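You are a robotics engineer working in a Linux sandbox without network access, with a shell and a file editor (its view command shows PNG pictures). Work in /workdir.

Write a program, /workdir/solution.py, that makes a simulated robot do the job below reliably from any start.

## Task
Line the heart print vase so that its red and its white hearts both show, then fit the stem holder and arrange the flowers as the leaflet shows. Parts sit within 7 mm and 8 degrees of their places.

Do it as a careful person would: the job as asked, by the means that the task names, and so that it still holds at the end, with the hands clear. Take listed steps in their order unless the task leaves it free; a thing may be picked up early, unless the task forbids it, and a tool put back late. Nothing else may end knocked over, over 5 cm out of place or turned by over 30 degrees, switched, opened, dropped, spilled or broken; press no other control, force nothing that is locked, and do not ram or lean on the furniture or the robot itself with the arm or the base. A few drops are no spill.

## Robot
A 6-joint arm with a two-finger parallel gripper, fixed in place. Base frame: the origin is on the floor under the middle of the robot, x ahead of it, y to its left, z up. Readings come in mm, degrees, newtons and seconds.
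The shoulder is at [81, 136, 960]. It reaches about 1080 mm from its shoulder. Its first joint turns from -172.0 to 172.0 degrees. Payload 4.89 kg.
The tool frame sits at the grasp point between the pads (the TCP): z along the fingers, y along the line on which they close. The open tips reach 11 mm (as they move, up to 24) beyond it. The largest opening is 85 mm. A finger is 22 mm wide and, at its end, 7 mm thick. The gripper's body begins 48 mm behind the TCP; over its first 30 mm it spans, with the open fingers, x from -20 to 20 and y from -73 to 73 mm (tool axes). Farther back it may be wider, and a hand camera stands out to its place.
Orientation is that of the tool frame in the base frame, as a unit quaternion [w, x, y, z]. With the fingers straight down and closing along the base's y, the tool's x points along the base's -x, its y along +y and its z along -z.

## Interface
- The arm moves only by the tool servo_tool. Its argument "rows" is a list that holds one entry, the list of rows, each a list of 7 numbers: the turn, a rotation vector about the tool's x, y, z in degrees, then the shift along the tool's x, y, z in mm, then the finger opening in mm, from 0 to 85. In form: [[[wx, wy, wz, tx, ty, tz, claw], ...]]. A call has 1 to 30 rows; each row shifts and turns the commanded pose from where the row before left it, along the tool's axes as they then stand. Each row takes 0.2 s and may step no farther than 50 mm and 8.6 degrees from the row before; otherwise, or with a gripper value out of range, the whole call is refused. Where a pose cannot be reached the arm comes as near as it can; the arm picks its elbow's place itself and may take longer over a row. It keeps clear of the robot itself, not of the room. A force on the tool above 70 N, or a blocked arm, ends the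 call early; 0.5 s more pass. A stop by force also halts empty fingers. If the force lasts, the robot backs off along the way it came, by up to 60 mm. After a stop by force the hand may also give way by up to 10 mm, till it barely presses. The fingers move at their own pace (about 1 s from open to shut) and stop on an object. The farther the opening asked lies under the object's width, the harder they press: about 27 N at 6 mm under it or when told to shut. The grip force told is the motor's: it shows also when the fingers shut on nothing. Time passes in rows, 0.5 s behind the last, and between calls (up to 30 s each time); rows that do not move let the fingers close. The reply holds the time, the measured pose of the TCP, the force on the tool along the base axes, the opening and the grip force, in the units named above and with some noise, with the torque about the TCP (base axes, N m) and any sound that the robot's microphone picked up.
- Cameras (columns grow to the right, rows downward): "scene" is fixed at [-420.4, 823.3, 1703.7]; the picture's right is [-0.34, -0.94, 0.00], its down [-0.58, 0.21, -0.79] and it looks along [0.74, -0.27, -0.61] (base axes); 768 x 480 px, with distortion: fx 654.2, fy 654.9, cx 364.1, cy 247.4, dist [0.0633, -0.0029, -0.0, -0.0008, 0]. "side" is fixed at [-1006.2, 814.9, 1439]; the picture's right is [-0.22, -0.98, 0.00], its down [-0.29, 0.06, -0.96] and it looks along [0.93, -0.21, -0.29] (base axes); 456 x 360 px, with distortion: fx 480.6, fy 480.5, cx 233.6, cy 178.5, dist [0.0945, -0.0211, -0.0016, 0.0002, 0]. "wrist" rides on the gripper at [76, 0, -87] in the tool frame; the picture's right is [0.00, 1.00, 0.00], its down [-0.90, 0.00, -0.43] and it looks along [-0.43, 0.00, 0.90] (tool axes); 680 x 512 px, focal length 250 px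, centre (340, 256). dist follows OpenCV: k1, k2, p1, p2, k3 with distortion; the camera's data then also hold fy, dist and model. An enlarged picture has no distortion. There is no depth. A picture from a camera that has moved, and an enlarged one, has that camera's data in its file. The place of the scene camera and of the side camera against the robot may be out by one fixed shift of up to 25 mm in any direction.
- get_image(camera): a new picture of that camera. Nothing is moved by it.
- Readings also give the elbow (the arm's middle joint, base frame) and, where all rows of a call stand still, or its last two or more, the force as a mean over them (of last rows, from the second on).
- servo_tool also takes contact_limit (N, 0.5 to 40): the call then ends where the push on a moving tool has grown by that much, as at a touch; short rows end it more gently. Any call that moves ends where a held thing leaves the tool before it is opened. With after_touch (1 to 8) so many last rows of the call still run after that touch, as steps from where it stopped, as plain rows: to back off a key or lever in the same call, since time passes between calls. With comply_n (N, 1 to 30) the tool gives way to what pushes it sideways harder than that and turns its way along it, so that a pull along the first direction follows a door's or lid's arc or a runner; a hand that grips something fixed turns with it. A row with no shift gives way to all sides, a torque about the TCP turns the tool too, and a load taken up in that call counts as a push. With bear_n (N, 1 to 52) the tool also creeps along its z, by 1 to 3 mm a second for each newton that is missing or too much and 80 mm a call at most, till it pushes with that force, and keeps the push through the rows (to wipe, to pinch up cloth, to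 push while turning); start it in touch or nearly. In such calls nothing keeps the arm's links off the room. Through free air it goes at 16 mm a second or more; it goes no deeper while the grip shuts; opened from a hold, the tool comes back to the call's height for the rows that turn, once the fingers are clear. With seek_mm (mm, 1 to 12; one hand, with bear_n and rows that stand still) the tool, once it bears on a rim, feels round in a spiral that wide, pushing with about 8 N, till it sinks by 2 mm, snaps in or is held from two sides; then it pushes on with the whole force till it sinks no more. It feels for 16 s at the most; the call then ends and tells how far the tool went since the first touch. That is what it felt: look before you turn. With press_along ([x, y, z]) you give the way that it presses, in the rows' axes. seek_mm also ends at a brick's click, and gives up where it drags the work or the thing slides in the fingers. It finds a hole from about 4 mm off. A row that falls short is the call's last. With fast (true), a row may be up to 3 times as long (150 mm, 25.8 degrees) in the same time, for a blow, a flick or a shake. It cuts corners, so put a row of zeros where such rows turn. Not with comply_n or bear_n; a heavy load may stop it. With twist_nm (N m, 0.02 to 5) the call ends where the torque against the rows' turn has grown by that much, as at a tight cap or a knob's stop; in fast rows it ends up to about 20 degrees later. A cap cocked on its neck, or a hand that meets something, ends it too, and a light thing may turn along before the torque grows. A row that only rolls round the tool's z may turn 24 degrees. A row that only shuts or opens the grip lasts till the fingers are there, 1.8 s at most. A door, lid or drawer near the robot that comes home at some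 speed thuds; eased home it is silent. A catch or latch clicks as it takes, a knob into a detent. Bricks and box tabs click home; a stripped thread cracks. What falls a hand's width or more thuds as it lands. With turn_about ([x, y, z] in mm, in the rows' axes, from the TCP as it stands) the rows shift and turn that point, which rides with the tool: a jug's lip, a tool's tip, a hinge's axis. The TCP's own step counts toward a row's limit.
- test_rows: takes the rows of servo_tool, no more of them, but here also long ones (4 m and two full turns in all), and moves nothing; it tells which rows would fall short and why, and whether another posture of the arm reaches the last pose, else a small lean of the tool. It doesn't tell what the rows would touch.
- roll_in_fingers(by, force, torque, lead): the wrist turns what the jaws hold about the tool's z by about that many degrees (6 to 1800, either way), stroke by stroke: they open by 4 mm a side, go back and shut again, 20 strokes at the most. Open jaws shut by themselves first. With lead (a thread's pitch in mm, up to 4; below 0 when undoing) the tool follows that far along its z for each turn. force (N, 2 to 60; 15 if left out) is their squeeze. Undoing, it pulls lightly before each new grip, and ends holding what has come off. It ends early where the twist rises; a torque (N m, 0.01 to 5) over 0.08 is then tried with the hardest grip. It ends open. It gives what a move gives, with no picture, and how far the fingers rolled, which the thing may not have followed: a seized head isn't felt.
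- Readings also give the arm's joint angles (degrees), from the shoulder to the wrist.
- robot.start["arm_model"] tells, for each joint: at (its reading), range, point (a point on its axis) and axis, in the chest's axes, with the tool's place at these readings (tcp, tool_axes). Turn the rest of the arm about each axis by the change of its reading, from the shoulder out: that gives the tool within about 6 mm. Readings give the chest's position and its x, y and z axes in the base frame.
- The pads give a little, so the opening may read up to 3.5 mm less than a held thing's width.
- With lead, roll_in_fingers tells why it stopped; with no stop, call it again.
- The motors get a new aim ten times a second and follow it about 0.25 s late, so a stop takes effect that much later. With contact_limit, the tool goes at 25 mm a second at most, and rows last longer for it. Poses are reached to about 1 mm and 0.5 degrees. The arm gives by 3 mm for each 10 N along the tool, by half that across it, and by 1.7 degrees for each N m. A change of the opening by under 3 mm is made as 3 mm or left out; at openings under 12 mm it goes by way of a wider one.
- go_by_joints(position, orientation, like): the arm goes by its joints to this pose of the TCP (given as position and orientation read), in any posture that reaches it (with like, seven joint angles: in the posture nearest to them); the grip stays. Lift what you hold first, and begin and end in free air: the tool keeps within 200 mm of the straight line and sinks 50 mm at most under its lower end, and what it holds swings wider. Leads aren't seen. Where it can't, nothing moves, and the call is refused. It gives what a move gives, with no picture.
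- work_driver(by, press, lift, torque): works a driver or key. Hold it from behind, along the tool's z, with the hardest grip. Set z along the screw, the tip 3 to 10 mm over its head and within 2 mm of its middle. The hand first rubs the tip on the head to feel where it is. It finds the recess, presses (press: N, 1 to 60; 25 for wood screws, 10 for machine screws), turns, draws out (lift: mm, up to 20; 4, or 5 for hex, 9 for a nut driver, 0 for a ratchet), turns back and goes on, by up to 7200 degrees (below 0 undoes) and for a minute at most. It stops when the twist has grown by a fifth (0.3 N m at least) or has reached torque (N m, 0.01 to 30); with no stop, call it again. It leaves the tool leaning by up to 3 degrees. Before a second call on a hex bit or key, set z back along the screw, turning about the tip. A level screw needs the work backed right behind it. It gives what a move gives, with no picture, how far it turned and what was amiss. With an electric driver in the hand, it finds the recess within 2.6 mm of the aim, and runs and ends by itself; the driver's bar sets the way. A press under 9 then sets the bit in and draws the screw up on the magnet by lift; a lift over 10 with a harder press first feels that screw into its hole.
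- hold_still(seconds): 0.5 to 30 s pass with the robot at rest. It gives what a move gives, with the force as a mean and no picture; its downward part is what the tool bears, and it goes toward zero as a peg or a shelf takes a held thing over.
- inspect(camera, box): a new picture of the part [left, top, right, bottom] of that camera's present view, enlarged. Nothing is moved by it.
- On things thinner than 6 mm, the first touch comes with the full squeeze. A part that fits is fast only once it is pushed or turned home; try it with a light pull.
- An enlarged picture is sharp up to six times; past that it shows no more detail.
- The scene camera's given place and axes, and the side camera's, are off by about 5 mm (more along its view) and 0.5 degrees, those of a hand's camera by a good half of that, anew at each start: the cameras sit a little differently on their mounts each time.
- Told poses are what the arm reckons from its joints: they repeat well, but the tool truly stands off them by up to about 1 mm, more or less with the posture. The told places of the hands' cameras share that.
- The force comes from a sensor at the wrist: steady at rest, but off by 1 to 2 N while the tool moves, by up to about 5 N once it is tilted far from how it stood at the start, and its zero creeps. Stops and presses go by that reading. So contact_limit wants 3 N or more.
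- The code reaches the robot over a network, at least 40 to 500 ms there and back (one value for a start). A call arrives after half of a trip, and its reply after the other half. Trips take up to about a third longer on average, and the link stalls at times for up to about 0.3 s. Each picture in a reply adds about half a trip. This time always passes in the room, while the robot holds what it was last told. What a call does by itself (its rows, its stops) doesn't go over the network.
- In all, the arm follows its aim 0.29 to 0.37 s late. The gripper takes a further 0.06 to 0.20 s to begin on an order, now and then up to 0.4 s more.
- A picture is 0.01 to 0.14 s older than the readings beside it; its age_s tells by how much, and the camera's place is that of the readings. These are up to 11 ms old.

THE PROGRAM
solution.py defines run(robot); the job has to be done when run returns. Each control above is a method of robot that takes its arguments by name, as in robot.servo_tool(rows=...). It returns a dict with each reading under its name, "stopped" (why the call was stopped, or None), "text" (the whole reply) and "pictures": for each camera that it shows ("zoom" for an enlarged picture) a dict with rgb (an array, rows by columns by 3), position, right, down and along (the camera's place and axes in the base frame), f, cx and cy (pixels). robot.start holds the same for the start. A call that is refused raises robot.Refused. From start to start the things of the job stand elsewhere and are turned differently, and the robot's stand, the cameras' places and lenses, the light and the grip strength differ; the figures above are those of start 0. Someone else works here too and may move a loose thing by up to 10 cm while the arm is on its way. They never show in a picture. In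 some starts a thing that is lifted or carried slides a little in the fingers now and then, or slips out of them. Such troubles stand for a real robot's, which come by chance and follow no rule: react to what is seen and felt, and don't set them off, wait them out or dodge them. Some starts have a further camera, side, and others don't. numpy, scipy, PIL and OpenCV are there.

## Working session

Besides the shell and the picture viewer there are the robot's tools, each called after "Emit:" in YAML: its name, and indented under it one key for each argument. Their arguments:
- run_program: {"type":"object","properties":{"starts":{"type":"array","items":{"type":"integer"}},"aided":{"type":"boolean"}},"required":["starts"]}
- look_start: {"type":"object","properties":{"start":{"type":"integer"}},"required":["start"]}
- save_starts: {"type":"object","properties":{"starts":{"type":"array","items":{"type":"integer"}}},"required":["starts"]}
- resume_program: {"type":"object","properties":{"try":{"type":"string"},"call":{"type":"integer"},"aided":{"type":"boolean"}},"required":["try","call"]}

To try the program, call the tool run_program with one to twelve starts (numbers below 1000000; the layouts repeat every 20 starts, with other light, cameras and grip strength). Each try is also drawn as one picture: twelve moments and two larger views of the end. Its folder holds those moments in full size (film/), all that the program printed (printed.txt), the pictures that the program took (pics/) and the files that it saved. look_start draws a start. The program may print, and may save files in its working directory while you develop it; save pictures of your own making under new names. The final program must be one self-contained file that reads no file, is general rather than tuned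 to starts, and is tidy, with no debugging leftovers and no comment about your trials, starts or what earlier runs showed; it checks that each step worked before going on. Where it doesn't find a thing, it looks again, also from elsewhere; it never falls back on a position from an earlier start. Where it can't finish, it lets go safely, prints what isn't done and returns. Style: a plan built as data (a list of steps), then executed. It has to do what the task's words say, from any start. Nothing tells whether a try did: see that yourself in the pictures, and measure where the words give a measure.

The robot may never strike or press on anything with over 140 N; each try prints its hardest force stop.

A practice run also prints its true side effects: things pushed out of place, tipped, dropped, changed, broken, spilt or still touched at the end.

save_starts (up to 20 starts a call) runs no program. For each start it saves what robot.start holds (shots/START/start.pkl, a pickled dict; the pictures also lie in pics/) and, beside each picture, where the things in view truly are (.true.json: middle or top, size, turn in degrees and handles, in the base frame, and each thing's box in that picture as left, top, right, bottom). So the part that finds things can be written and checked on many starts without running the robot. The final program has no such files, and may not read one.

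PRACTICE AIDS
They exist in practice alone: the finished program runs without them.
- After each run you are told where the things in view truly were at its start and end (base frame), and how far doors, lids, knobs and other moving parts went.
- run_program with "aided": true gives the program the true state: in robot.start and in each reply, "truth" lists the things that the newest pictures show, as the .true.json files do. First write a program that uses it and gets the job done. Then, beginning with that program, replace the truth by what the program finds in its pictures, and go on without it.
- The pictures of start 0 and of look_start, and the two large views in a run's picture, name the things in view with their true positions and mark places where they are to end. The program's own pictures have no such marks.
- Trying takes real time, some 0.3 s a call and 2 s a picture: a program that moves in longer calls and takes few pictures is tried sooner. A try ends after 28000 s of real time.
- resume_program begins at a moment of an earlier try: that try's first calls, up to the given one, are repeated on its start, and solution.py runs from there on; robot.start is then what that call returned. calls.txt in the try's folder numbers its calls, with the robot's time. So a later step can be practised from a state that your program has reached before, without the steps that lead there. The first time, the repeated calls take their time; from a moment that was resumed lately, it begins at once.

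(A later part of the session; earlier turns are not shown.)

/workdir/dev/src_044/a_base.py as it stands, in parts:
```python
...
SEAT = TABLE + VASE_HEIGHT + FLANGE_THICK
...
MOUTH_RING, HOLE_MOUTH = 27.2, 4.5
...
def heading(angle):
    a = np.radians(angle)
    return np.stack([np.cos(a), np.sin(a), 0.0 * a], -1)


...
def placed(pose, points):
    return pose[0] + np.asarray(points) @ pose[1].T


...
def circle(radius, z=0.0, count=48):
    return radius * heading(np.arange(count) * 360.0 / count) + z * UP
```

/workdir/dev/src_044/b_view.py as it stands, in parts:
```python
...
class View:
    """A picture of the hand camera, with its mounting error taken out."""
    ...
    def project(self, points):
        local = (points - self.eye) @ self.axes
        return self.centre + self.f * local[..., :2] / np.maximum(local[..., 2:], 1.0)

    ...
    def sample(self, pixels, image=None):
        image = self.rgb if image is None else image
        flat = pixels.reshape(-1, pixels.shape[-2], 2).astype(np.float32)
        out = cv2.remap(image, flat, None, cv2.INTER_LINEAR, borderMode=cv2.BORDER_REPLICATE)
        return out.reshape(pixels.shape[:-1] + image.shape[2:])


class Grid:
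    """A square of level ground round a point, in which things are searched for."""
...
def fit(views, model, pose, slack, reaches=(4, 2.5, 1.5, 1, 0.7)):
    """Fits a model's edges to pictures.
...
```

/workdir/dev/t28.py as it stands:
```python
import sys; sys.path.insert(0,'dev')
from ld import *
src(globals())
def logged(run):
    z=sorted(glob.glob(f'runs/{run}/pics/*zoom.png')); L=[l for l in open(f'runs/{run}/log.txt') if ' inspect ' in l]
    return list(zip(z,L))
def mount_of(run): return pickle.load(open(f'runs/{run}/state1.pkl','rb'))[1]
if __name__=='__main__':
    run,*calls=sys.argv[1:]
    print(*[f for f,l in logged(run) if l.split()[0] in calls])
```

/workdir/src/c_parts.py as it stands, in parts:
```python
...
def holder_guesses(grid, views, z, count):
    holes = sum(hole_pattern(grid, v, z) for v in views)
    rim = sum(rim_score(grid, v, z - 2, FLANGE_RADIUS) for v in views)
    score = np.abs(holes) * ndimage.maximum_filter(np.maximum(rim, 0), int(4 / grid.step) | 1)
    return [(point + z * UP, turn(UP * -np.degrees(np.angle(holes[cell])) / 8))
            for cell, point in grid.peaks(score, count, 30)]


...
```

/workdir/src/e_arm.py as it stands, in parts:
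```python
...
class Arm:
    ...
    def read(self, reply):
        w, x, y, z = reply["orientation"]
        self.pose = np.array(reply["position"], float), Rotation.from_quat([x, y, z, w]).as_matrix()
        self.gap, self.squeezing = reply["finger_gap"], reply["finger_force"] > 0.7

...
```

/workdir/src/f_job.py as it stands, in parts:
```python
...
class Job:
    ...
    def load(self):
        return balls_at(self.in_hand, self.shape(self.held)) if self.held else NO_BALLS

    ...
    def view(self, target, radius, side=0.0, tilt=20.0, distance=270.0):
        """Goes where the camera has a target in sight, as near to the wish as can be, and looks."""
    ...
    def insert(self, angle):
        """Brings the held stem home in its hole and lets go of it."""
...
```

```bash
cd /workdir && L=runs/048_start103/log.txt; n=$(grep -n 'TEST seated' $L | cut -d: -f1); tail -n +$n $L | grep 'TEST\|holder_edges\|!!!\|is_seated\|=== step\|trace\|overview<find .*inspect\|look<aim' | sed 's/   */ /g; s/> fit holder_edges/H/; s/ d\[[^]]*\]//; s/inspect.*//; s/ head\[[^]]*\]//; s/> trace heart pick/T/' | cut -c1-70 | head -62 | paste -sd';' | fold -w 4000
```

```text
TEST seated [-50. -2.1 0. ]; H [510.5 690.9 911. ] turn[-0. -0. 0.3] q=0.23 ; H [554.9 693.3 910.9] turn[0. 0. 0.9] q=0.30 ; H [510.8 690.5 917. ] turn[-0. -0. -2.2] q=0.18 ; H [559.5 691.4 912.3] turn[-0.2 0.2 -0.2] q=0.92 ; H [509.9 691.2 804.1] turn[ 0. -0. 0.1] q=0.44 ; H [494. 730.1 804.2] turn[-0. -0. -0.2] q=0.45 ; H [510.6 690.9 795.8] turn[-0. 0. -0.2] q=0.42 ; H [495.8 733.3 795.9] turn[-0. 0. -0.3] q=0.50 ; > is_seated True [0. 0. 7.3] (0.6s);=== step 3 plant ['heart pick', None] after call 88 wall 152s cpu 15s;TEST heart [-70.9 13.5 0. ]; T end[-1.5 -0.1 -4.1] seen=1.00 ;104 look<aim<insert ; H [488.6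 704.6 917.1] turn[ 0. -0. -0.4] q=0.28 ; H [529. 662.4 916.7] turn[ 0. -0. 0.5] q=0.30 ; H [488.1 705.1 912.9] turn[0.3 2.6 0.9] q=0.31 ; H [530.8 662.7 911.4] turn[-1.3 0.6 0.5] q=0.33 ; H [488.7 704.6 917.1] turn[ 0. -0. -0.5] q=0.31 ; H [451.6 681.2 916.9] turn[-0. 0. 0.1] q=0.46 ; H [489. 704.7 911.4] turn[0. 0. 1.] q=0.33 ; H [451.7 686.3 911.2] turn[-0. -0. -0.4] q=0.39 ; H [488.4 704.7 804.1] turn[-0. -0.1 -0.6] q=0.45 ; H [479.7 711.4 803.9] turn[-0. 0. 1.7] q=0.33 ; H [487.7 705. 796. ] turn[ 0. 0. -0.8] q=0.48 ; H [478.8 719.3 796. ] turn[ 0. 0. -1.3] q=0.33 ; H [488.5 705.1 913.2] turn[-0.1 -0.5 3. ] q=0.32 ; H [450.6 683.4 914.8] turn[-1.1 0.7 -2.1] q=0.41 ; T end[ 0.2 0. -6.6] seen=1.00 ;111 look<aim<insert ; H [451.8 680.9 918.3] turn[ 0.1 -0. -0.5] q=0.36 ; H [447.2 690.3 916.9] turn[ 0. -0. -0.2] q=0.26 ; H [451.8 680.4 919.1] turn[ 2.8 -1.3 -1.9] q=0.33 ; H [452.2 679.8 920. ] turn[ 2.2 -1.4 -2.5] q=0.33 ; H [451.1 680.9 917.4] turn[ 0. -0. -1.8] q=0.38 ; H [437.4 674.6 916.7] turn[-0. -0. 0.2] q=0.35 ; H [451.6 681.6 911. ] turn[-0. 0. 0.3] q=0.39 ; H [437.7 680.2 910.1] turn[-0.1 -0.1 0.8] q=0.40 ; H [450.7 681.5 804.2] turn[ 0. 0. -0.7] q=0.34 ; H [486.1 677. 803.9] turn[-0.1 0. 0.1] q=0.55 ; H [451.4 680.5 796.1] turn[ 0. -0. -1.3] q=0.34 ; H [474. 671.1 796.1] turn[ 0. 0. -0.3] q=0.52 ; H [449.5 683.4 914.8] turn[-0.6 1. -1.7] q=0.47 ; H [486.2 676. 805.6] turn[-1.3 0.2 0.2] q=0.63 ; T end[0.2 0. 1.1] seen=1.00 ;118 look<aim<insert ; H [486. 677.6 803.7] turn[ 0. -0. -0.] q=0.40 ; H [478.2 715.4 804. ] turn[-0. -0. 0.5] q=0.30 ; H [485.8 676.1 806.4] turn[ 0. -0.3 -1. ] q=0.37 ; H [485.9 676.5 805.5] turn[-0.1 -0.1 -0.4] q=0.38 ; H [486.2 677.7 803.4] turn[ 0. -0. -0.6] q=0.49 ; H [474. 695.2 803.1] turn[-0. 0. -1.] q=0.40 ; H [486.2 677.1 795.9] turn[-0.1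 -0. 0.2] q=0.47 ; H [473. 702.9 795.7] turn[-0. -0. 0.1] q=0.36 ; H [488.1 676.3 911. ] turn[ 0. 0. -0.1] q=0.10 ; H [442.3 632.5 911. ] turn[-0. 0. -1.4] q=0.17 ; H [487.8 677.2 917. ] turn[ 0. 0. -0.7] q=0.08 ; H [486.5 677.8 803.1] turn[-3.6 -0.5 1.5] q=0.48 ; H [487. 678. 803.2] turn[-1.5 -4.2 -0.8] q=0.52 ; T end[-7.5 -0.2 8.9] seen=0.00 ; T end[-29. -0.8 -21.5] seen=0.99 ; T end[-11.2 0.8 21.3] seen=0.00 
```

```bash
cd /workdir && cat > dev/t52.py <<'E'
# true and false holder fits -> /tmp/hf.pkl
import sys,os,re; sys.path.insert(0,'dev')
from t28 import *
from multiprocessing import Pool
def best(v,P,zs):
    fits=[fit([v],holder_edges,g,(3,3,.5,.1,.1,3),(2,1.2,.8)) for z in zs for g in [(np.append(P[0][:2],z),P[1])]+holder_guesses(Grid(P[0],45,.8),[v],z,1)]
    return max(fits,key=lambda x:x[1])
def one(run):
    try: m=mount_of(run); H=pickle.load(open(f'runs/{run}/state4.pkl','rb'))[0]['holder'][2]['pose']; H0=pickle.load(open(f'runs/{run}/state2.pkl','rb'))[0]['holder'][2]['pose']
    except Exception: return []
    T=open(f'runs/{run}/log.txt').read().splitlines(); ctx={l.split()[0]:' '.join(T[i+1:i+3]) for i,l in enumerate(T) if ' inspect ' in l}
    rng=np.random.default_rng(len(T)); out=[]
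    for f,l in logged(run):
        if not re.search('look<aim|look<check<pick|look<view<find|stand_clear',l): continue
        v=View(load(f),m); c=ctx[l.split()[0]]; mm=re.search(r'holder_edges \[([^\]]*)\]',c)
        if not mm and 'stand_clear' not in l: continue
        P=H if not mm or float(mm.group(1).split()[2])>850 else H0
        p,q=best(v,P,[SEAT if P is H else 804.])
        if np.linalg.norm(p[0]-P[0])<5 and q>.4: out.append((True,l.split()[1][5:15],f,m,p,q))
        for _ in range(1):
            p,q=best(v,(P[0]+rng.uniform(55,100)*heading(rng.uniform(0,360)),P[1]),[SEAT,804.])
            if q>.42 and np.linalg.norm(p[0]-P[0])>10: out.append((False,l.split()[1][5:15],f,m,p,q))
    return out
if __name__=='__main__':
    R=sum(Pool(2).map(one,sorted(os.path.basename(r) for r in glob.glob('runs/04[02]_*'))),[]); pickle.dump(R,open('/tmp/hf.pkl','wb'))
    print(sum(r[0] for r in R),'true',sum(not r[0] for r in R),'false')
E
time OMP_NUM_THREADS=1 python3 dev/t52.py; cat > dev/t53.py <<'E'
import sys; sys.path.insert(0,'dev')
from t28 import *
R=pickle.load(open('/tmp/hf.pkl','rb'))
def holes_seen(view,pose):
    def grey(points): return view.sample(view.project(placed(pose,points))).mean(-1)
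    centres=circle(MOUTH_RING,0,8)[:,None]
    inside=grey(centres+circle(2,0,6)).min(1); around=grey(centres+circle(HOLE_MOUTH+2,0,12))
    rim=np.percentile(around,25,axis=1); hi=np.percentile(around,75,axis=1)
    vis=view.inside(view.project(placed(pose,centres[:,0])))
    return [(vis&(inside<k*rim)).sum() for k in(.6,.75)]+[(vis&(inside<k*rim)&(rim>.6*hi)).sum() for k in(.6,.75)]
S=[(r[0],r[1],holes_seen(View(load(r[2]),r[3]),r[4]),r[5]) for r in R]
for t in(True,False):
  for tag in sorted({s[1] for s in S}) if t else [None]:
    a=np.array([s[2] for s in S if s[0]==t and tag in(None,s[1])]); print(t,tag,*[np.bincount(a[:,k],minlength=9).tolist() for k in range(4)],'q %.2f'%(min if t else max)(s[3] for s in S if s[0]==t and tag in(None,s[1])))
E
python3 dev/t53.py
```

```text
multiprocessing.pool.RemoteTraceback: 
"""
Traceback (most recent call last):
  File "/workdir/dev/t52.py", line 21, in one
    p,q=best(v,(P[0]+rng.uniform(55,100)*heading(rng.uniform(0,360)),P[1]),[SEAT,804.])
        ~~~~^^^^^^^^^^^^^^^^^^^^^^^^^^^^^^^^^^^^^^^^^^^^^^^^^^^^^^^^^^^^^^^^^^^^^^^^^^^
  File "/workdir/dev/t52.py", line 6, in best
    fits=[fit([v],holder_edges,g,(3,3,.5,.1,.1,3),(2,1.2,.8)) for z in zs for g in [(np.append(P[0][:2],z),P[1])]+holder_guesses(Grid(P[0],45,.8),[v],z,1)]
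                                                                                                                  ~~~~~~~~~~~~~~^^^^^^^^^^^^^^^^^^^^^^^^^^
  File "/workdir/src/c_parts.py", line 86, in holder_guesses
    holes = sum(hole_pattern(grid, v, z) for v in views)
  File "/workdir/src/c_parts.py", line 86, in <genexpr>
    holes = sum(hole_pattern(grid, v, z) for v in views)
                ~~~~~~~~~~~~^^^^^^^^^^^^
  File "/workdir/src/c_parts.py", line 80, in hole_pattern
    cv2.getStructuringElement(cv2.MORPH_ELLIPSE, (size, size)))
    ~~~~~~~~~~~~~~~~~~~~~~~~~^^^^^^^^^^^^^^^^^^^^^^^^^^^^^^^^^
cv2.error: OpenCV(4.12.0) /io/opencv/modules/imgproc/src/filterengine.hpp:367: error: (-215:Assertion failed) anchor.inside(Rect(0, 0, ksize.width, ksize.height)) in function 'normalizeAnchor'

"""

The above exception was the direct cause of the following exception:

Traceback (most recent call last):
  File "/workdir/dev/t52.py", line 25, in <module>
    R=sum(Pool(2).map(one,sorted(os.path.basename(r) for r in glob.glob('runs/04[02]_*'))),[]); pickle.dump(R,open('/tmp/hf.pkl','wb'))
          ~~~~~~~~~~~^^^^^^^^^^^^^^^^^^^^^^^^^^^^^^^^^^^^^^^^^^^^^^^^^^^^^^^^^^^^^^^^^^^^^
cv2.error: OpenCV(4.12.0) /io/opencv/modules/imgproc/src/filterengine.hpp:367: error: (-215:Assertion failed) anchor.inside(Rect(0, 0, ksize.width, ksize.height)) in function 'normalizeAnchor'


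real	5m2.271s
user	6m21.061s
sys	0m0.730s
Traceback (most recent call last):
  File "/workdir/dev/t53.py", line 3, in <module>
    R=pickle.load(open('/tmp/hf.pkl','rb'))
                  ~~~~^^^^^^^^^^^^^^^^^^^^
FileNotFoundError: [Errno 2] No such file or directory: '/tmp/hf.pkl'
```

```bash
cd /workdir && wc -l src/* && cat build.sh && cat src/a_base* src/b_view*
```

```text
  110 src/a_base.py
  183 src/b_view.py
  121 src/c_parts.py
  236 src/d_stems.py
  268 src/e_arm.py
  865 src/f_job.py
 1783 total
#!/bin/bash
# build.sh [dev]: joins the sources into solution.py
cd /workdir
python3 - "$@" <<'P'
import glob,sys
s='\n\n\n'.join(open(f).read().strip('\n') for f in sorted(glob.glob('src/*.py')))+'\n'
for extra in sys.argv[1:]: s+=open(f'dev/{extra}.py').read()
compile(s,'solution.py','exec'); open('solution.py','w').write(s); print(len(s.splitlines()),'lines')
P
"""Lines the heart print vase, fits the stem holder and arranges the flowers.

Everything is measured with the hand camera. Lengths are in mm, angles in degrees.
A pose is a pair (position, 3x3 axes) in the base frame unless it is said to be in
the hand.
"""
import contextlib
import copy
import itertools
from dataclasses import dataclass
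from functools import partial

import cv2
import numpy as np
from scipy import ndimage
from scipy.optimize import least_squares, linear_sum_assignment
from scipy.spatial.transform import Rotation

UP = np.array([0.0, 0.0, 1.0])
LEVEL = np.eye(3)

# ---------------------------------------------------------------- the kit

TABLE, TABLE_BEARING = 760.0, 50.0
BOARD_HEIGHT, BLOCK_HEIGHT, BLOCK_FLOOR = 8.0, 40.0, 3.0
VASE_RADIUS, VASE_BORE, VASE_HEIGHT, VASE_FLOOR = 42.5, 39.5, 145.0, 12.0
LIP_RADIUS, LIP_HEIGHT = 41.5, 145.8
LINER_RADIUS, LINER_HEIGHT = 37.4, 126.0
# The holder's origin is the middle of its flange's top face.
FLANGE_RADIUS, FLANGE_THICK, SHOULDER_THICK, HOLDER_DEPTH = 46.0, 6.0, 6.0, 36.0
SEAT = TABLE + VASE_HEIGHT + FLANGE_THICK
KNOB_RADIUS, KNOB_HEIGHT, KNOB_MOUTH = 11.0, 19.3, 4.0
HOLE_RING, HOLE_LEAN, HOLE_DEPTH, MIDDLE_DEPTH = 26.3, 18.0, 33.0, 38.0
MOUTH_RING, HOLE_MOUTH = 27.2, 4.5
ENGAGED = 9.0   # a stem whose tip is this deep is in its hole


# ---------------------------------------------------------------- geometry

def unit(v):
    v = np.asarray(v, float)
    return v / np.linalg.norm(v, axis=-1, keepdims=True)


def heading(angle):
    a = np.radians(angle)
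    return np.stack([np.cos(a), np.sin(a), 0.0 * a], -1)


def bearing(v):
    return np.degrees(np.arctan2(v[1], v[0]))


def wrap(angle, period=360.0):
    return (angle + period / 2) % period - period / 2


def turn(vector):
    return Rotation.from_rotvec(vector, degrees=True).as_matrix()


def turn_of(axes):
    return Rotation.from_matrix(axes).as_rotvec(degrees=True)


def angle_between(a, b):
    return np.degrees(np.arccos(np.clip(unit(a) @ unit(b), -1, 1)))


def frame(z, x):
    """Axes with the given z, and with x as near to the given one as can be."""
    z = unit(z)
    x = unit(x - z * (z @ x))
    return np.column_stack([x, np.cross(z, x), z])


def leaning(azimuth, tilt, axis=UP):
    """Tool axes that point down `axis`, tilted towards `azimuth`, the camera below."""
    ahead = heading(azimuth)
    ahead = ahead - (axis + UP) * (axis @ ahead) / (1 + axis[2])
    t = np.radians(tilt)
    return frame(ahead * np.sin(t) - axis * np.cos(t), -ahead * np.cos(t) - axis * np.sin(t))


def compose(a, b):
    return a[0] + a[1] @ b[0], a[1] @ b[1]


def invert(a):
    return -a[1].T @ a[0], a[1].T


def shifted(pose, by):
    return pose[0] + by, pose[1]


def placed(pose, points):
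    return pose[0] + np.asarray(points) @ pose[1].T


def between(a, b, shares):
    """Positions and axes along the straight way from pose a to pose b."""
    shares = np.asarray(shares)[:, None]
    return a[0] + shares * (b[0] - a[0]), turn(shares * turn_of(b[1] @ a[1].T)) @ a[1]


def circle(radius, z=0.0, count=48):
    return radius * heading(np.arange(count) * 360.0 / count) + z * UP


# ---------------------------------------------------------------- pictures

class View:
    """A picture of the hand camera, with its mounting error taken out."""

    def __init__(self, picture, mount):
        axes = np.column_stack([picture["right"], picture["down"], picture["along"]])
        self.told = np.array(picture["position"], float), Rotation.from_matrix(axes).as_matrix()
        self.f = picture["f"]
        self.centre = np.array([picture["cx"], picture["cy"]]) - 0.5
        self.rgb = cv2.GaussianBlur(np.asarray(picture["rgb"], np.float32), (0, 0), 0.7)
        self.remount(mount)

    def remount(self, mount):
        self.eye, self.axes = compose(self.told, mount)

    def only(self, colour):
        """The same view, dark but for what looks like a colour."""
        other = copy.copy(self)
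        other.rgb = self.rgb * likeness(self.rgb, colour)[..., None]
        return other

    def project(self, points):
        local = (points - self.eye) @ self.axes
        return self.centre + self.f * local[..., :2] / np.maximum(local[..., 2:], 1.0)

    def scale(self, point):
        """Pixels for each mm at a point."""
        return self.f / ((point - self.eye) @ self.axes[:, 2])

    def inside(self, pixels):
        height, width = self.rgb.shape[:2]
        return np.all((pixels > 1) & (pixels < [width - 2, height - 2]), axis=-1)

    def sample(self, pixels, image=None):
        image = self.rgb if image is None else image
        flat = pixels.reshape(-1, pixels.shape[-2], 2).astype(np.float32)
        out = cv2.remap(image, flat, None, cv2.INTER_LINEAR, borderMode=cv2.BORDER_REPLICATE)
        return out.reshape(pixels.shape[:-1] + image.shape[2:])


class Grid:
    """A square of level ground round a point, in which things are searched for."""

    def __init__(self, middle, half, step):
        self.step = step
        ticks = np.arange(-half, half + step / 2, step)
        x, y = np.meshgrid(middle[0] + ticks, middle[1] + ticks)
        self.points = np.stack([x, y, 0 * x], -1)

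    def flatten(self, view, z, image=None):
        """The picture laid out on the plane at height z, and where it covers that plane."""
        pixels = view.project(self.points + z * UP)
        return view.sample(pixels, image), view.inside(pixels)

    def ring_sum(self, field, radius, width, waves):
        """Mean of a complex field round a ring, weighted by exp(-i waves angle)."""
        size = int((radius + 3 * width) / self.step)
        y, x = np.mgrid[-size:size + 1, -size:size + 1] * self.step
        kernel = np.exp(-0.5 * ((np.hypot(x, y) - radius) / width) ** 2)
        kernel = kernel / kernel.sum() * np.exp(-1j * waves * np.arctan2(y, x))

        def correlate(a, b):
            return cv2.filter2D(np.float32(a), -1, np.float32(b), borderType=cv2.BORDER_CONSTANT)

        return (correlate(field.real, kernel.real) - correlate(field.imag, kernel.imag)
                + 1j * (correlate(field.real, kernel.imag) + correlate(field.imag, kernel.real)))

    def read_at(self, score, offset):
        """For each cell, the score at an offset from it."""
        shift = np.column_stack([np.eye(2), -offset[:2] / self.step])
        return cv2.warpAffine(np.float32(score), shift, score.shape[::-1])

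    def best_pattern(self, scores, offsets, yaws):
        """The yaw and the cell at which the scores, each read at its offset, add up to most."""
        def best_at(yaw):
            total = sum(map(self.read_at, scores, offsets @ turn(yaw * UP).T))
            return total.max(), yaw, np.unravel_index(total.argmax(), total.shape)

        return max(map(best_at, yaws), key=lambda found: found[0])[1:]

    def peaks(self, score, count, spacing):
        """The best separate cells, as (row and column, ground point)."""
        highest = ndimage.maximum_filter(score, int(2 * spacing / self.step) | 1)
        tops = np.argwhere((score == highest) & (score > 0))
        order = np.argsort(-score[tuple(tops.T)])[:count]
        return [(tuple(tops[i]), self.points[tuple(tops[i])]) for i in order]


def rim_score(grid, view, z, radius):
    """How well edges follow a level circle of this radius and height, about each cell."""
    flat, seen = grid.flatten(view, z)
    flat = np.log(flat + 25)
    slope = cv2.Sobel(flat, -1, 1, 0) + 1j * cv2.Sobel(flat, -1, 0, 1)
    field = (slope ** 2).mean(-1) * seen
    field /= np.abs(field) + 0.05
    return grid.ring_sum(field, radius, max(1.2, grid.step), 2).real


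def outline(view, pose, cloud, count):
    """Points and tangents along the outline of a convex body, in the body's frame."""
    pixels = view.project(placed(pose, cloud))
    order = cv2.convexHull(pixels.astype(np.float32), returnPoints=False)[:, 0]
    order = np.append(order, order[0])
    along = np.append(0, np.cumsum(np.linalg.norm(np.diff(pixels[order], axis=0), axis=1)))
    stations = np.linspace(0, along[-1], count, endpoint=False)
    side = np.searchsorted(along, stations, "right") - 1
    sides = cloud[order[side + 1]] - cloud[order[side]]
    share = (stations - along[side]) / (along[side + 1] - along[side])
    return cloud[order[side]] + share[:, None] * sides, unit(sides)


def ring_edge(radius, centre, count):
    points = circle(radius, 0, count)
    return points + centre, unit(np.cross(UP, points))


def join_edges(edges):
    return tuple(np.concatenate(column) for column in zip(*edges))


def match_edges(view, pose, edges, reach):
    """For each model point the nearest clear edge across it, within `reach` mm.

    Gives the points, the edges' pixels, the normals, and which points found an edge.
    """
    points, tangents = edges
    pixels = view.project(placed(pose, points))
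    keep = view.inside(pixels)
    points, pixels = points[keep], pixels[keep]
    if len(points) == 0:
        return points, pixels, pixels, np.zeros(0, bool)
    along = unit(view.project(placed(pose, points + 0.2 * tangents[keep])) - pixels)
    normals = along[:, ::-1] * [1, -1]
    span = max(2.5, reach * view.scale(placed(pose, points.mean(0))))
    steps = np.arange(-span - 1, span + 1.01, 0.5)
    line = pixels[:, None] + steps[:, None] * normals[:, None]
    profile = np.log(sum(view.sample(line + k * along[:, None]) for k in (-1.2, 0, 1.2)) / 3 + 30)
    strength = np.linalg.norm(profile[:, 4:] - profile[:, :-4], axis=-1)
    steps = steps[2:-2]
    middle = strength[:, 1:-1]
    crest = (middle >= strength[:, :-2]) & (middle > strength[:, 2:]) & (middle > 0.035)
    worth = crest * np.minimum(middle, 0.2) * np.exp(-(steps[1:-1] / span) ** 2)
    rows, best = np.arange(len(points)), worth.argmax(1) + 1
    a, b, c = (strength[rows, best + k] for k in (-1, 0, 1))
    offset = steps[best] + 0.25 * np.clip((a - c) / np.minimum(a - 2 * b + c, -1e-6), -1, 1)
    return points, pixels + offset[:, None] * normals, normals, worth.max(1) > 0


def misfit(view, pose, match):
    """Distances in mm between matched edges and the model."""
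    points, pixels, normals, found = match
    points = placed(pose, points)
    return (((view.project(points) - pixels) * normals).sum(1) / view.scale(points))[found]


def moved(pose, delta):
    return pose[0] + delta[:3], turn(delta[3:]) @ pose[1]


def fit(views, model, pose, slack, reaches=(4, 2.5, 1.5, 1, 0.7)):
    """Fits a model's edges to pictures.

    `slack` is how far the pose may be expected to be off: three shifts, three turns.
    Gives the pose and the share of the model's points that lie on an edge.
    """
    slack, delta = np.asarray(slack, float), np.zeros(6)
    for reach in reaches:
        now = moved(pose, delta * slack)
        matches = [match_edges(v, now, model(v, now), reach) for v in views]

        def residuals(d):
            trial = moved(pose, d * slack)
            gaps = np.concatenate([misfit(v, trial, m) for v, m in zip(views, matches)])
            return np.append(np.sign(gaps) * np.sqrt(np.log1p((4 * gaps / reach) ** 2)), d)

        delta = least_squares(residuals, delta, max_nfev=12).x
    pose = moved(pose, delta * slack)
    good = sum((np.abs(misfit(v, pose, m)) < max(0.4, 0.8 / v.scale(pose[0]))).sum()
               for v, m in zip(views, matches))
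    return pose, good / max(60, sum(len(m[0]) for m in matches))
```

```bash
cd /workdir && cat src/c_parts*
```

```text
# ---------------------------------------------------------------- vase, liner and holder

def vase_edges(view, pose):
    """The vase's origin is the middle of its rim."""
    return join_edges([ring_edge(VASE_RADIUS, 0 * UP, 90), ring_edge(VASE_BORE, 0 * UP, 90)])


def lip_centre(view, rim):
    """The middle of the vase's rim from the dark line on its near lip, and how clear that is."""
    middles = Grid(rim, 6, 0.2).points + (TABLE + LIP_HEIGHT) * UP
    rays = heading(bearing(view.eye - rim) + np.arange(-84, 85, 3))
    grey = np.log(view.rgb.mean(2) + 20)
    inner, line, outer = (view.sample(view.project(middles[..., None, :] + radius * rays), grey)
                          for radius in LIP_RADIUS + np.array([-1.5, 0, 1.5]))
    darker = (np.clip(np.minimum(inner, outer) - line, -0.1, 0.4)
              + 0.25 * np.clip(inner + outer - 2 * line, -0.1, 0.8))
    score = ndimage.gaussian_filter(darker.mean(-1), 1)
    best = np.unravel_index(score.argmax(), score.shape)
    return np.append(middles[best][:2], TABLE + VASE_HEIGHT), score[best]


def heart_print(view, rims):
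    """The share of small red specks on a vase whose rim would have its middle at each point."""
    r, g, b = np.moveaxis(view.rgb + 4, -1, 0)
    size = int(15 * view.scale(np.reshape(rims, (-1, 3)).mean(0))) | 1
    specks = ramp(cv2.morphologyEx((r - 1.3 * np.maximum(g, b)) / (r + 30), cv2.MORPH_TOPHAT,
                                   np.ones((size, size), np.uint8)), 0.08, 0.2)
    specks = cv2.blur(specks, (size, size))
    spots = [view.project(rims + point) for z in (-130, -100, -70) for point in circle(20, z, 5)]
    return np.mean([np.minimum(view.sample(spot, specks), 0.3) * view.inside(spot)
                    for spot in spots], 0)


def lip_score(grid, view, z):
    """How well a thin dark line follows the lip of a vase with its rim at z, about each cell."""
    size = max(3, int(4 * view.scale(grid.points.mean((0, 1)) + z * UP)) | 1)
    dark = cv2.morphologyEx(np.log(view.rgb.mean(2) + 20), cv2.MORPH_BLACKHAT,
                            np.ones((size, size), np.uint8))
    flat, seen = grid.flatten(view, z + LIP_HEIGHT - VASE_HEIGHT, np.minimum(dark, 0.3))
    return grid.ring_sum(flat * seen + 0j, LIP_RADIUS, grid.step, 0).real


def vase_guesses(grid, views, z, count):
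    rim = sum(rim_score(grid, v, z, VASE_RADIUS - 1.5) for v in views)
    lip = sum(lip_score(grid, v, z) for v in views)
    hearts = np.mean([heart_print(v, grid.points + z * UP) for v in views], 0)
    score = np.maximum(rim, 0) * lip * hearts ** 2
    return [(point + z * UP, LEVEL) for _, point in grid.peaks(score, count, 25)]


def liner_outline(view, pose, width=2 * LINER_RADIUS):
    """The liner's origin is the middle of its upper rim; a grip narrows it along its y."""
    cloud = np.vstack([circle(LINER_RADIUS, 0, 90), circle(LINER_RADIUS, -LINER_HEIGHT, 90)])
    return outline(view, pose, cloud * [1, width / (2 * LINER_RADIUS), 1], 160)


def liner_edges(view, pose, width=2 * LINER_RADIUS):
    rim, tangents = ring_edge(LINER_RADIUS, 0 * UP, 60)
    return join_edges([liner_outline(view, pose, width),
                       (rim * [1, width / (2 * LINER_RADIUS), 1], tangents)])


def holder_edges(view, pose):
    flange = np.vstack([circle(FLANGE_RADIUS - inset, z, 72)
                        for inset, z in ((2, 0), (0.6, -0.6), (0, -2), (0, -FLANGE_THICK))])
    mouths = join_edges([ring_edge(HOLE_MOUTH, centre, 16) for centre in circle(MOUTH_RING, 0, 8)])
    knob = np.vstack([circle(KNOB_RADIUS + 1, 0, 24), circle(KNOB_RADIUS + 1, KNOB_HEIGHT, 24)])
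    cover = cv2.convexHull(view.project(placed(pose, knob)).astype(np.float32))
    clear = np.array([cv2.pointPolygonTest(cover, tuple(pixel), False) < 0
                      for pixel in view.project(placed(pose, mouths[0]))])
    return join_edges([(mouths[0][clear], mouths[1][clear]), outline(view, pose, flange, 72),
                       ring_edge(KNOB_MOUTH, KNOB_HEIGHT * UP, 16)])


def hole_pattern(grid, view, z):
    """Strength and phase of a ring of eight dark holes about each cell."""
    grey = view.rgb.mean(2)
    size = int(13 * view.scale(grid.points.mean((0, 1)) + z * UP)) | 1
    filled = cv2.morphologyEx(grey, cv2.MORPH_CLOSE,
                              cv2.getStructuringElement(cv2.MORPH_ELLIPSE, (size, size)))
    dark, seen = grid.flatten(view, z, np.minimum((filled - grey) / (filled + 20), 0.3))
    return grid.ring_sum(dark * seen + 0j, HOLE_RING, 2.5, 8)


def holder_guesses(grid, views, z, count):
    holes = sum(hole_pattern(grid, v, z) for v in views)
    rim = sum(rim_score(grid, v, z - 2, FLANGE_RADIUS) for v in views)
    score = np.abs(holes) * ndimage.maximum_filter(np.maximum(rim, 0), int(4 / grid.step) | 1)
    return [(point + z * UP, turn(UP * -np.degrees(np.angle(holes[cell])) / 8))
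            for cell, point in grid.peaks(score, count, 30)]


def rim_guesses(grid, views, z, radius, count):
    score = sum(rim_score(grid, v, z, radius) for v in views)
    return [(point + z * UP, LEVEL) for _, point in grid.peaks(score, count, 25)]


def calibrate(views, holder):
    """The camera's mounting error and the holder's pose, from several views of the holder."""
    matches = []
    for view in views:
        guess = holder_guesses(Grid(holder[0], 70, 0.7), [view], holder[0][2], 1)[0]
        pose = fit([view], holder_edges, guess, (5, 5, 5, 1, 1, 5))[0]
        steps = np.round(turn_of(holder[1] @ pose[1].T)[2] / 45)
        pose = pose[0], pose[1] @ turn(45 * steps * UP)
        matches.append(match_edges(view, pose, holder_edges(view, pose), 0.7))

    def unpack(x):
        return (x[:3], turn(x[3:6])), (holder[0] + x[6:9], turn(x[9] * UP) @ holder[1])

    def residuals(x):
        mount, pose = unpack(x)
        for view in views:
            view.remount(mount)
        gaps = np.concatenate([misfit(v, pose, m) for v, m in zip(views, matches)])
        return np.concatenate([0.1 * gaps / 0.4, x[:3] / 3, x[3:6] / 0.3, [x[8] / 0.3]])

    best = least_squares(residuals, np.zeros(10), loss="soft_l1")
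    return *unpack(best.x), np.median(np.abs(residuals(best.x)[:-7])) * 4
```

```bash
cd /workdir && cat dev/t52.py; echo -------; cat dev/t53.py
```

```text
# true and false holder fits -> /tmp/hf.pkl
import sys,os,re; sys.path.insert(0,'dev')
from t28 import *
from multiprocessing import Pool
def best(v,P,zs):
    fits=[fit([v],holder_edges,g,(3,3,.5,.1,.1,3),(2,1.2,.8)) for z in zs for g in [(np.append(P[0][:2],z),P[1])]+holder_guesses(Grid(P[0],45,.8),[v],z,1)]
    return max(fits,key=lambda x:x[1])
def one(run):
    try: m=mount_of(run); H=pickle.load(open(f'runs/{run}/state4.pkl','rb'))[0]['holder'][2]['pose']; H0=pickle.load(open(f'runs/{run}/state2.pkl','rb'))[0]['holder'][2]['pose']
    except Exception: return []
    T=open(f'runs/{run}/log.txt').read().splitlines(); ctx={l.split()[0]:' '.join(T[i+1:i+3]) for i,l in enumerate(T) if ' inspect ' in l}
    rng=np.random.default_rng(len(T)); out=[]
    for f,l in logged(run):
        if not re.search('look<aim|look<check<pick|look<view<find|stand_clear',l): continue
        v=View(load(f),m); c=ctx[l.split()[0]]; mm=re.search(r'holder_edges \[([^\]]*)\]',c)
        if not mm and 'stand_clear' not in l: continue
        P=H if not mm or float(mm.group(1).split()[2])>850 else H0
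        p,q=best(v,P,[SEAT if P is H else 804.])
        if np.linalg.norm(p[0]-P[0])<5 and q>.4: out.append((True,l.split()[1][5:15],f,m,p,q))
        for _ in range(1):
            p,q=best(v,(P[0]+rng.uniform(55,100)*heading(rng.uniform(0,360)),P[1]),[SEAT,804.])
            if q>.42 and np.linalg.norm(p[0]-P[0])>10: out.append((False,l.split()[1][5:15],f,m,p,q))
    return out
if __name__=='__main__':
    R=sum(Pool(2).map(one,sorted(os.path.basename(r) for r in glob.glob('runs/04[02]_*'))),[]); pickle.dump(R,open('/tmp/hf.pkl','wb'))
    print(sum(r[0] for r in R),'true',sum(not r[0] for r in R),'false')
-------
import sys; sys.path.insert(0,'dev')
from t28 import *
R=pickle.load(open('/tmp/hf.pkl','rb'))
def holes_seen(view,pose):
    def grey(points): return view.sample(view.project(placed(pose,points))).mean(-1)
    centres=circle(MOUTH_RING,0,8)[:,None]
    inside=grey(centres+circle(2,0,6)).min(1); around=grey(centres+circle(HOLE_MOUTH+2,0,12))
    rim=np.percentile(around,25,axis=1); hi=np.percentile(around,75,axis=1)
    vis=view.inside(view.project(placed(pose,centres[:,0])))
    return [(vis&(inside<k*rim)).sum() for k in(.6,.75)]+[(vis&(inside<k*rim)&(rim>.6*hi)).sum() for k in(.6,.75)]
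S=[(r[0],r[1],holes_seen(View(load(r[2]),r[3]),r[4]),r[5]) for r in R]
for t in(True,False):
  for tag in sorted({s[1] for s in S}) if t else [None]:
    a=np.array([s[2] for s in S if s[0]==t and tag in(None,s[1])]); print(t,tag,*[np.bincount(a[:,k],minlength=9).tolist() for k in range(4)],'q %.2f'%(min if t else max)(s[3] for s in S if s[0]==t and tag in(None,s[1])))
```

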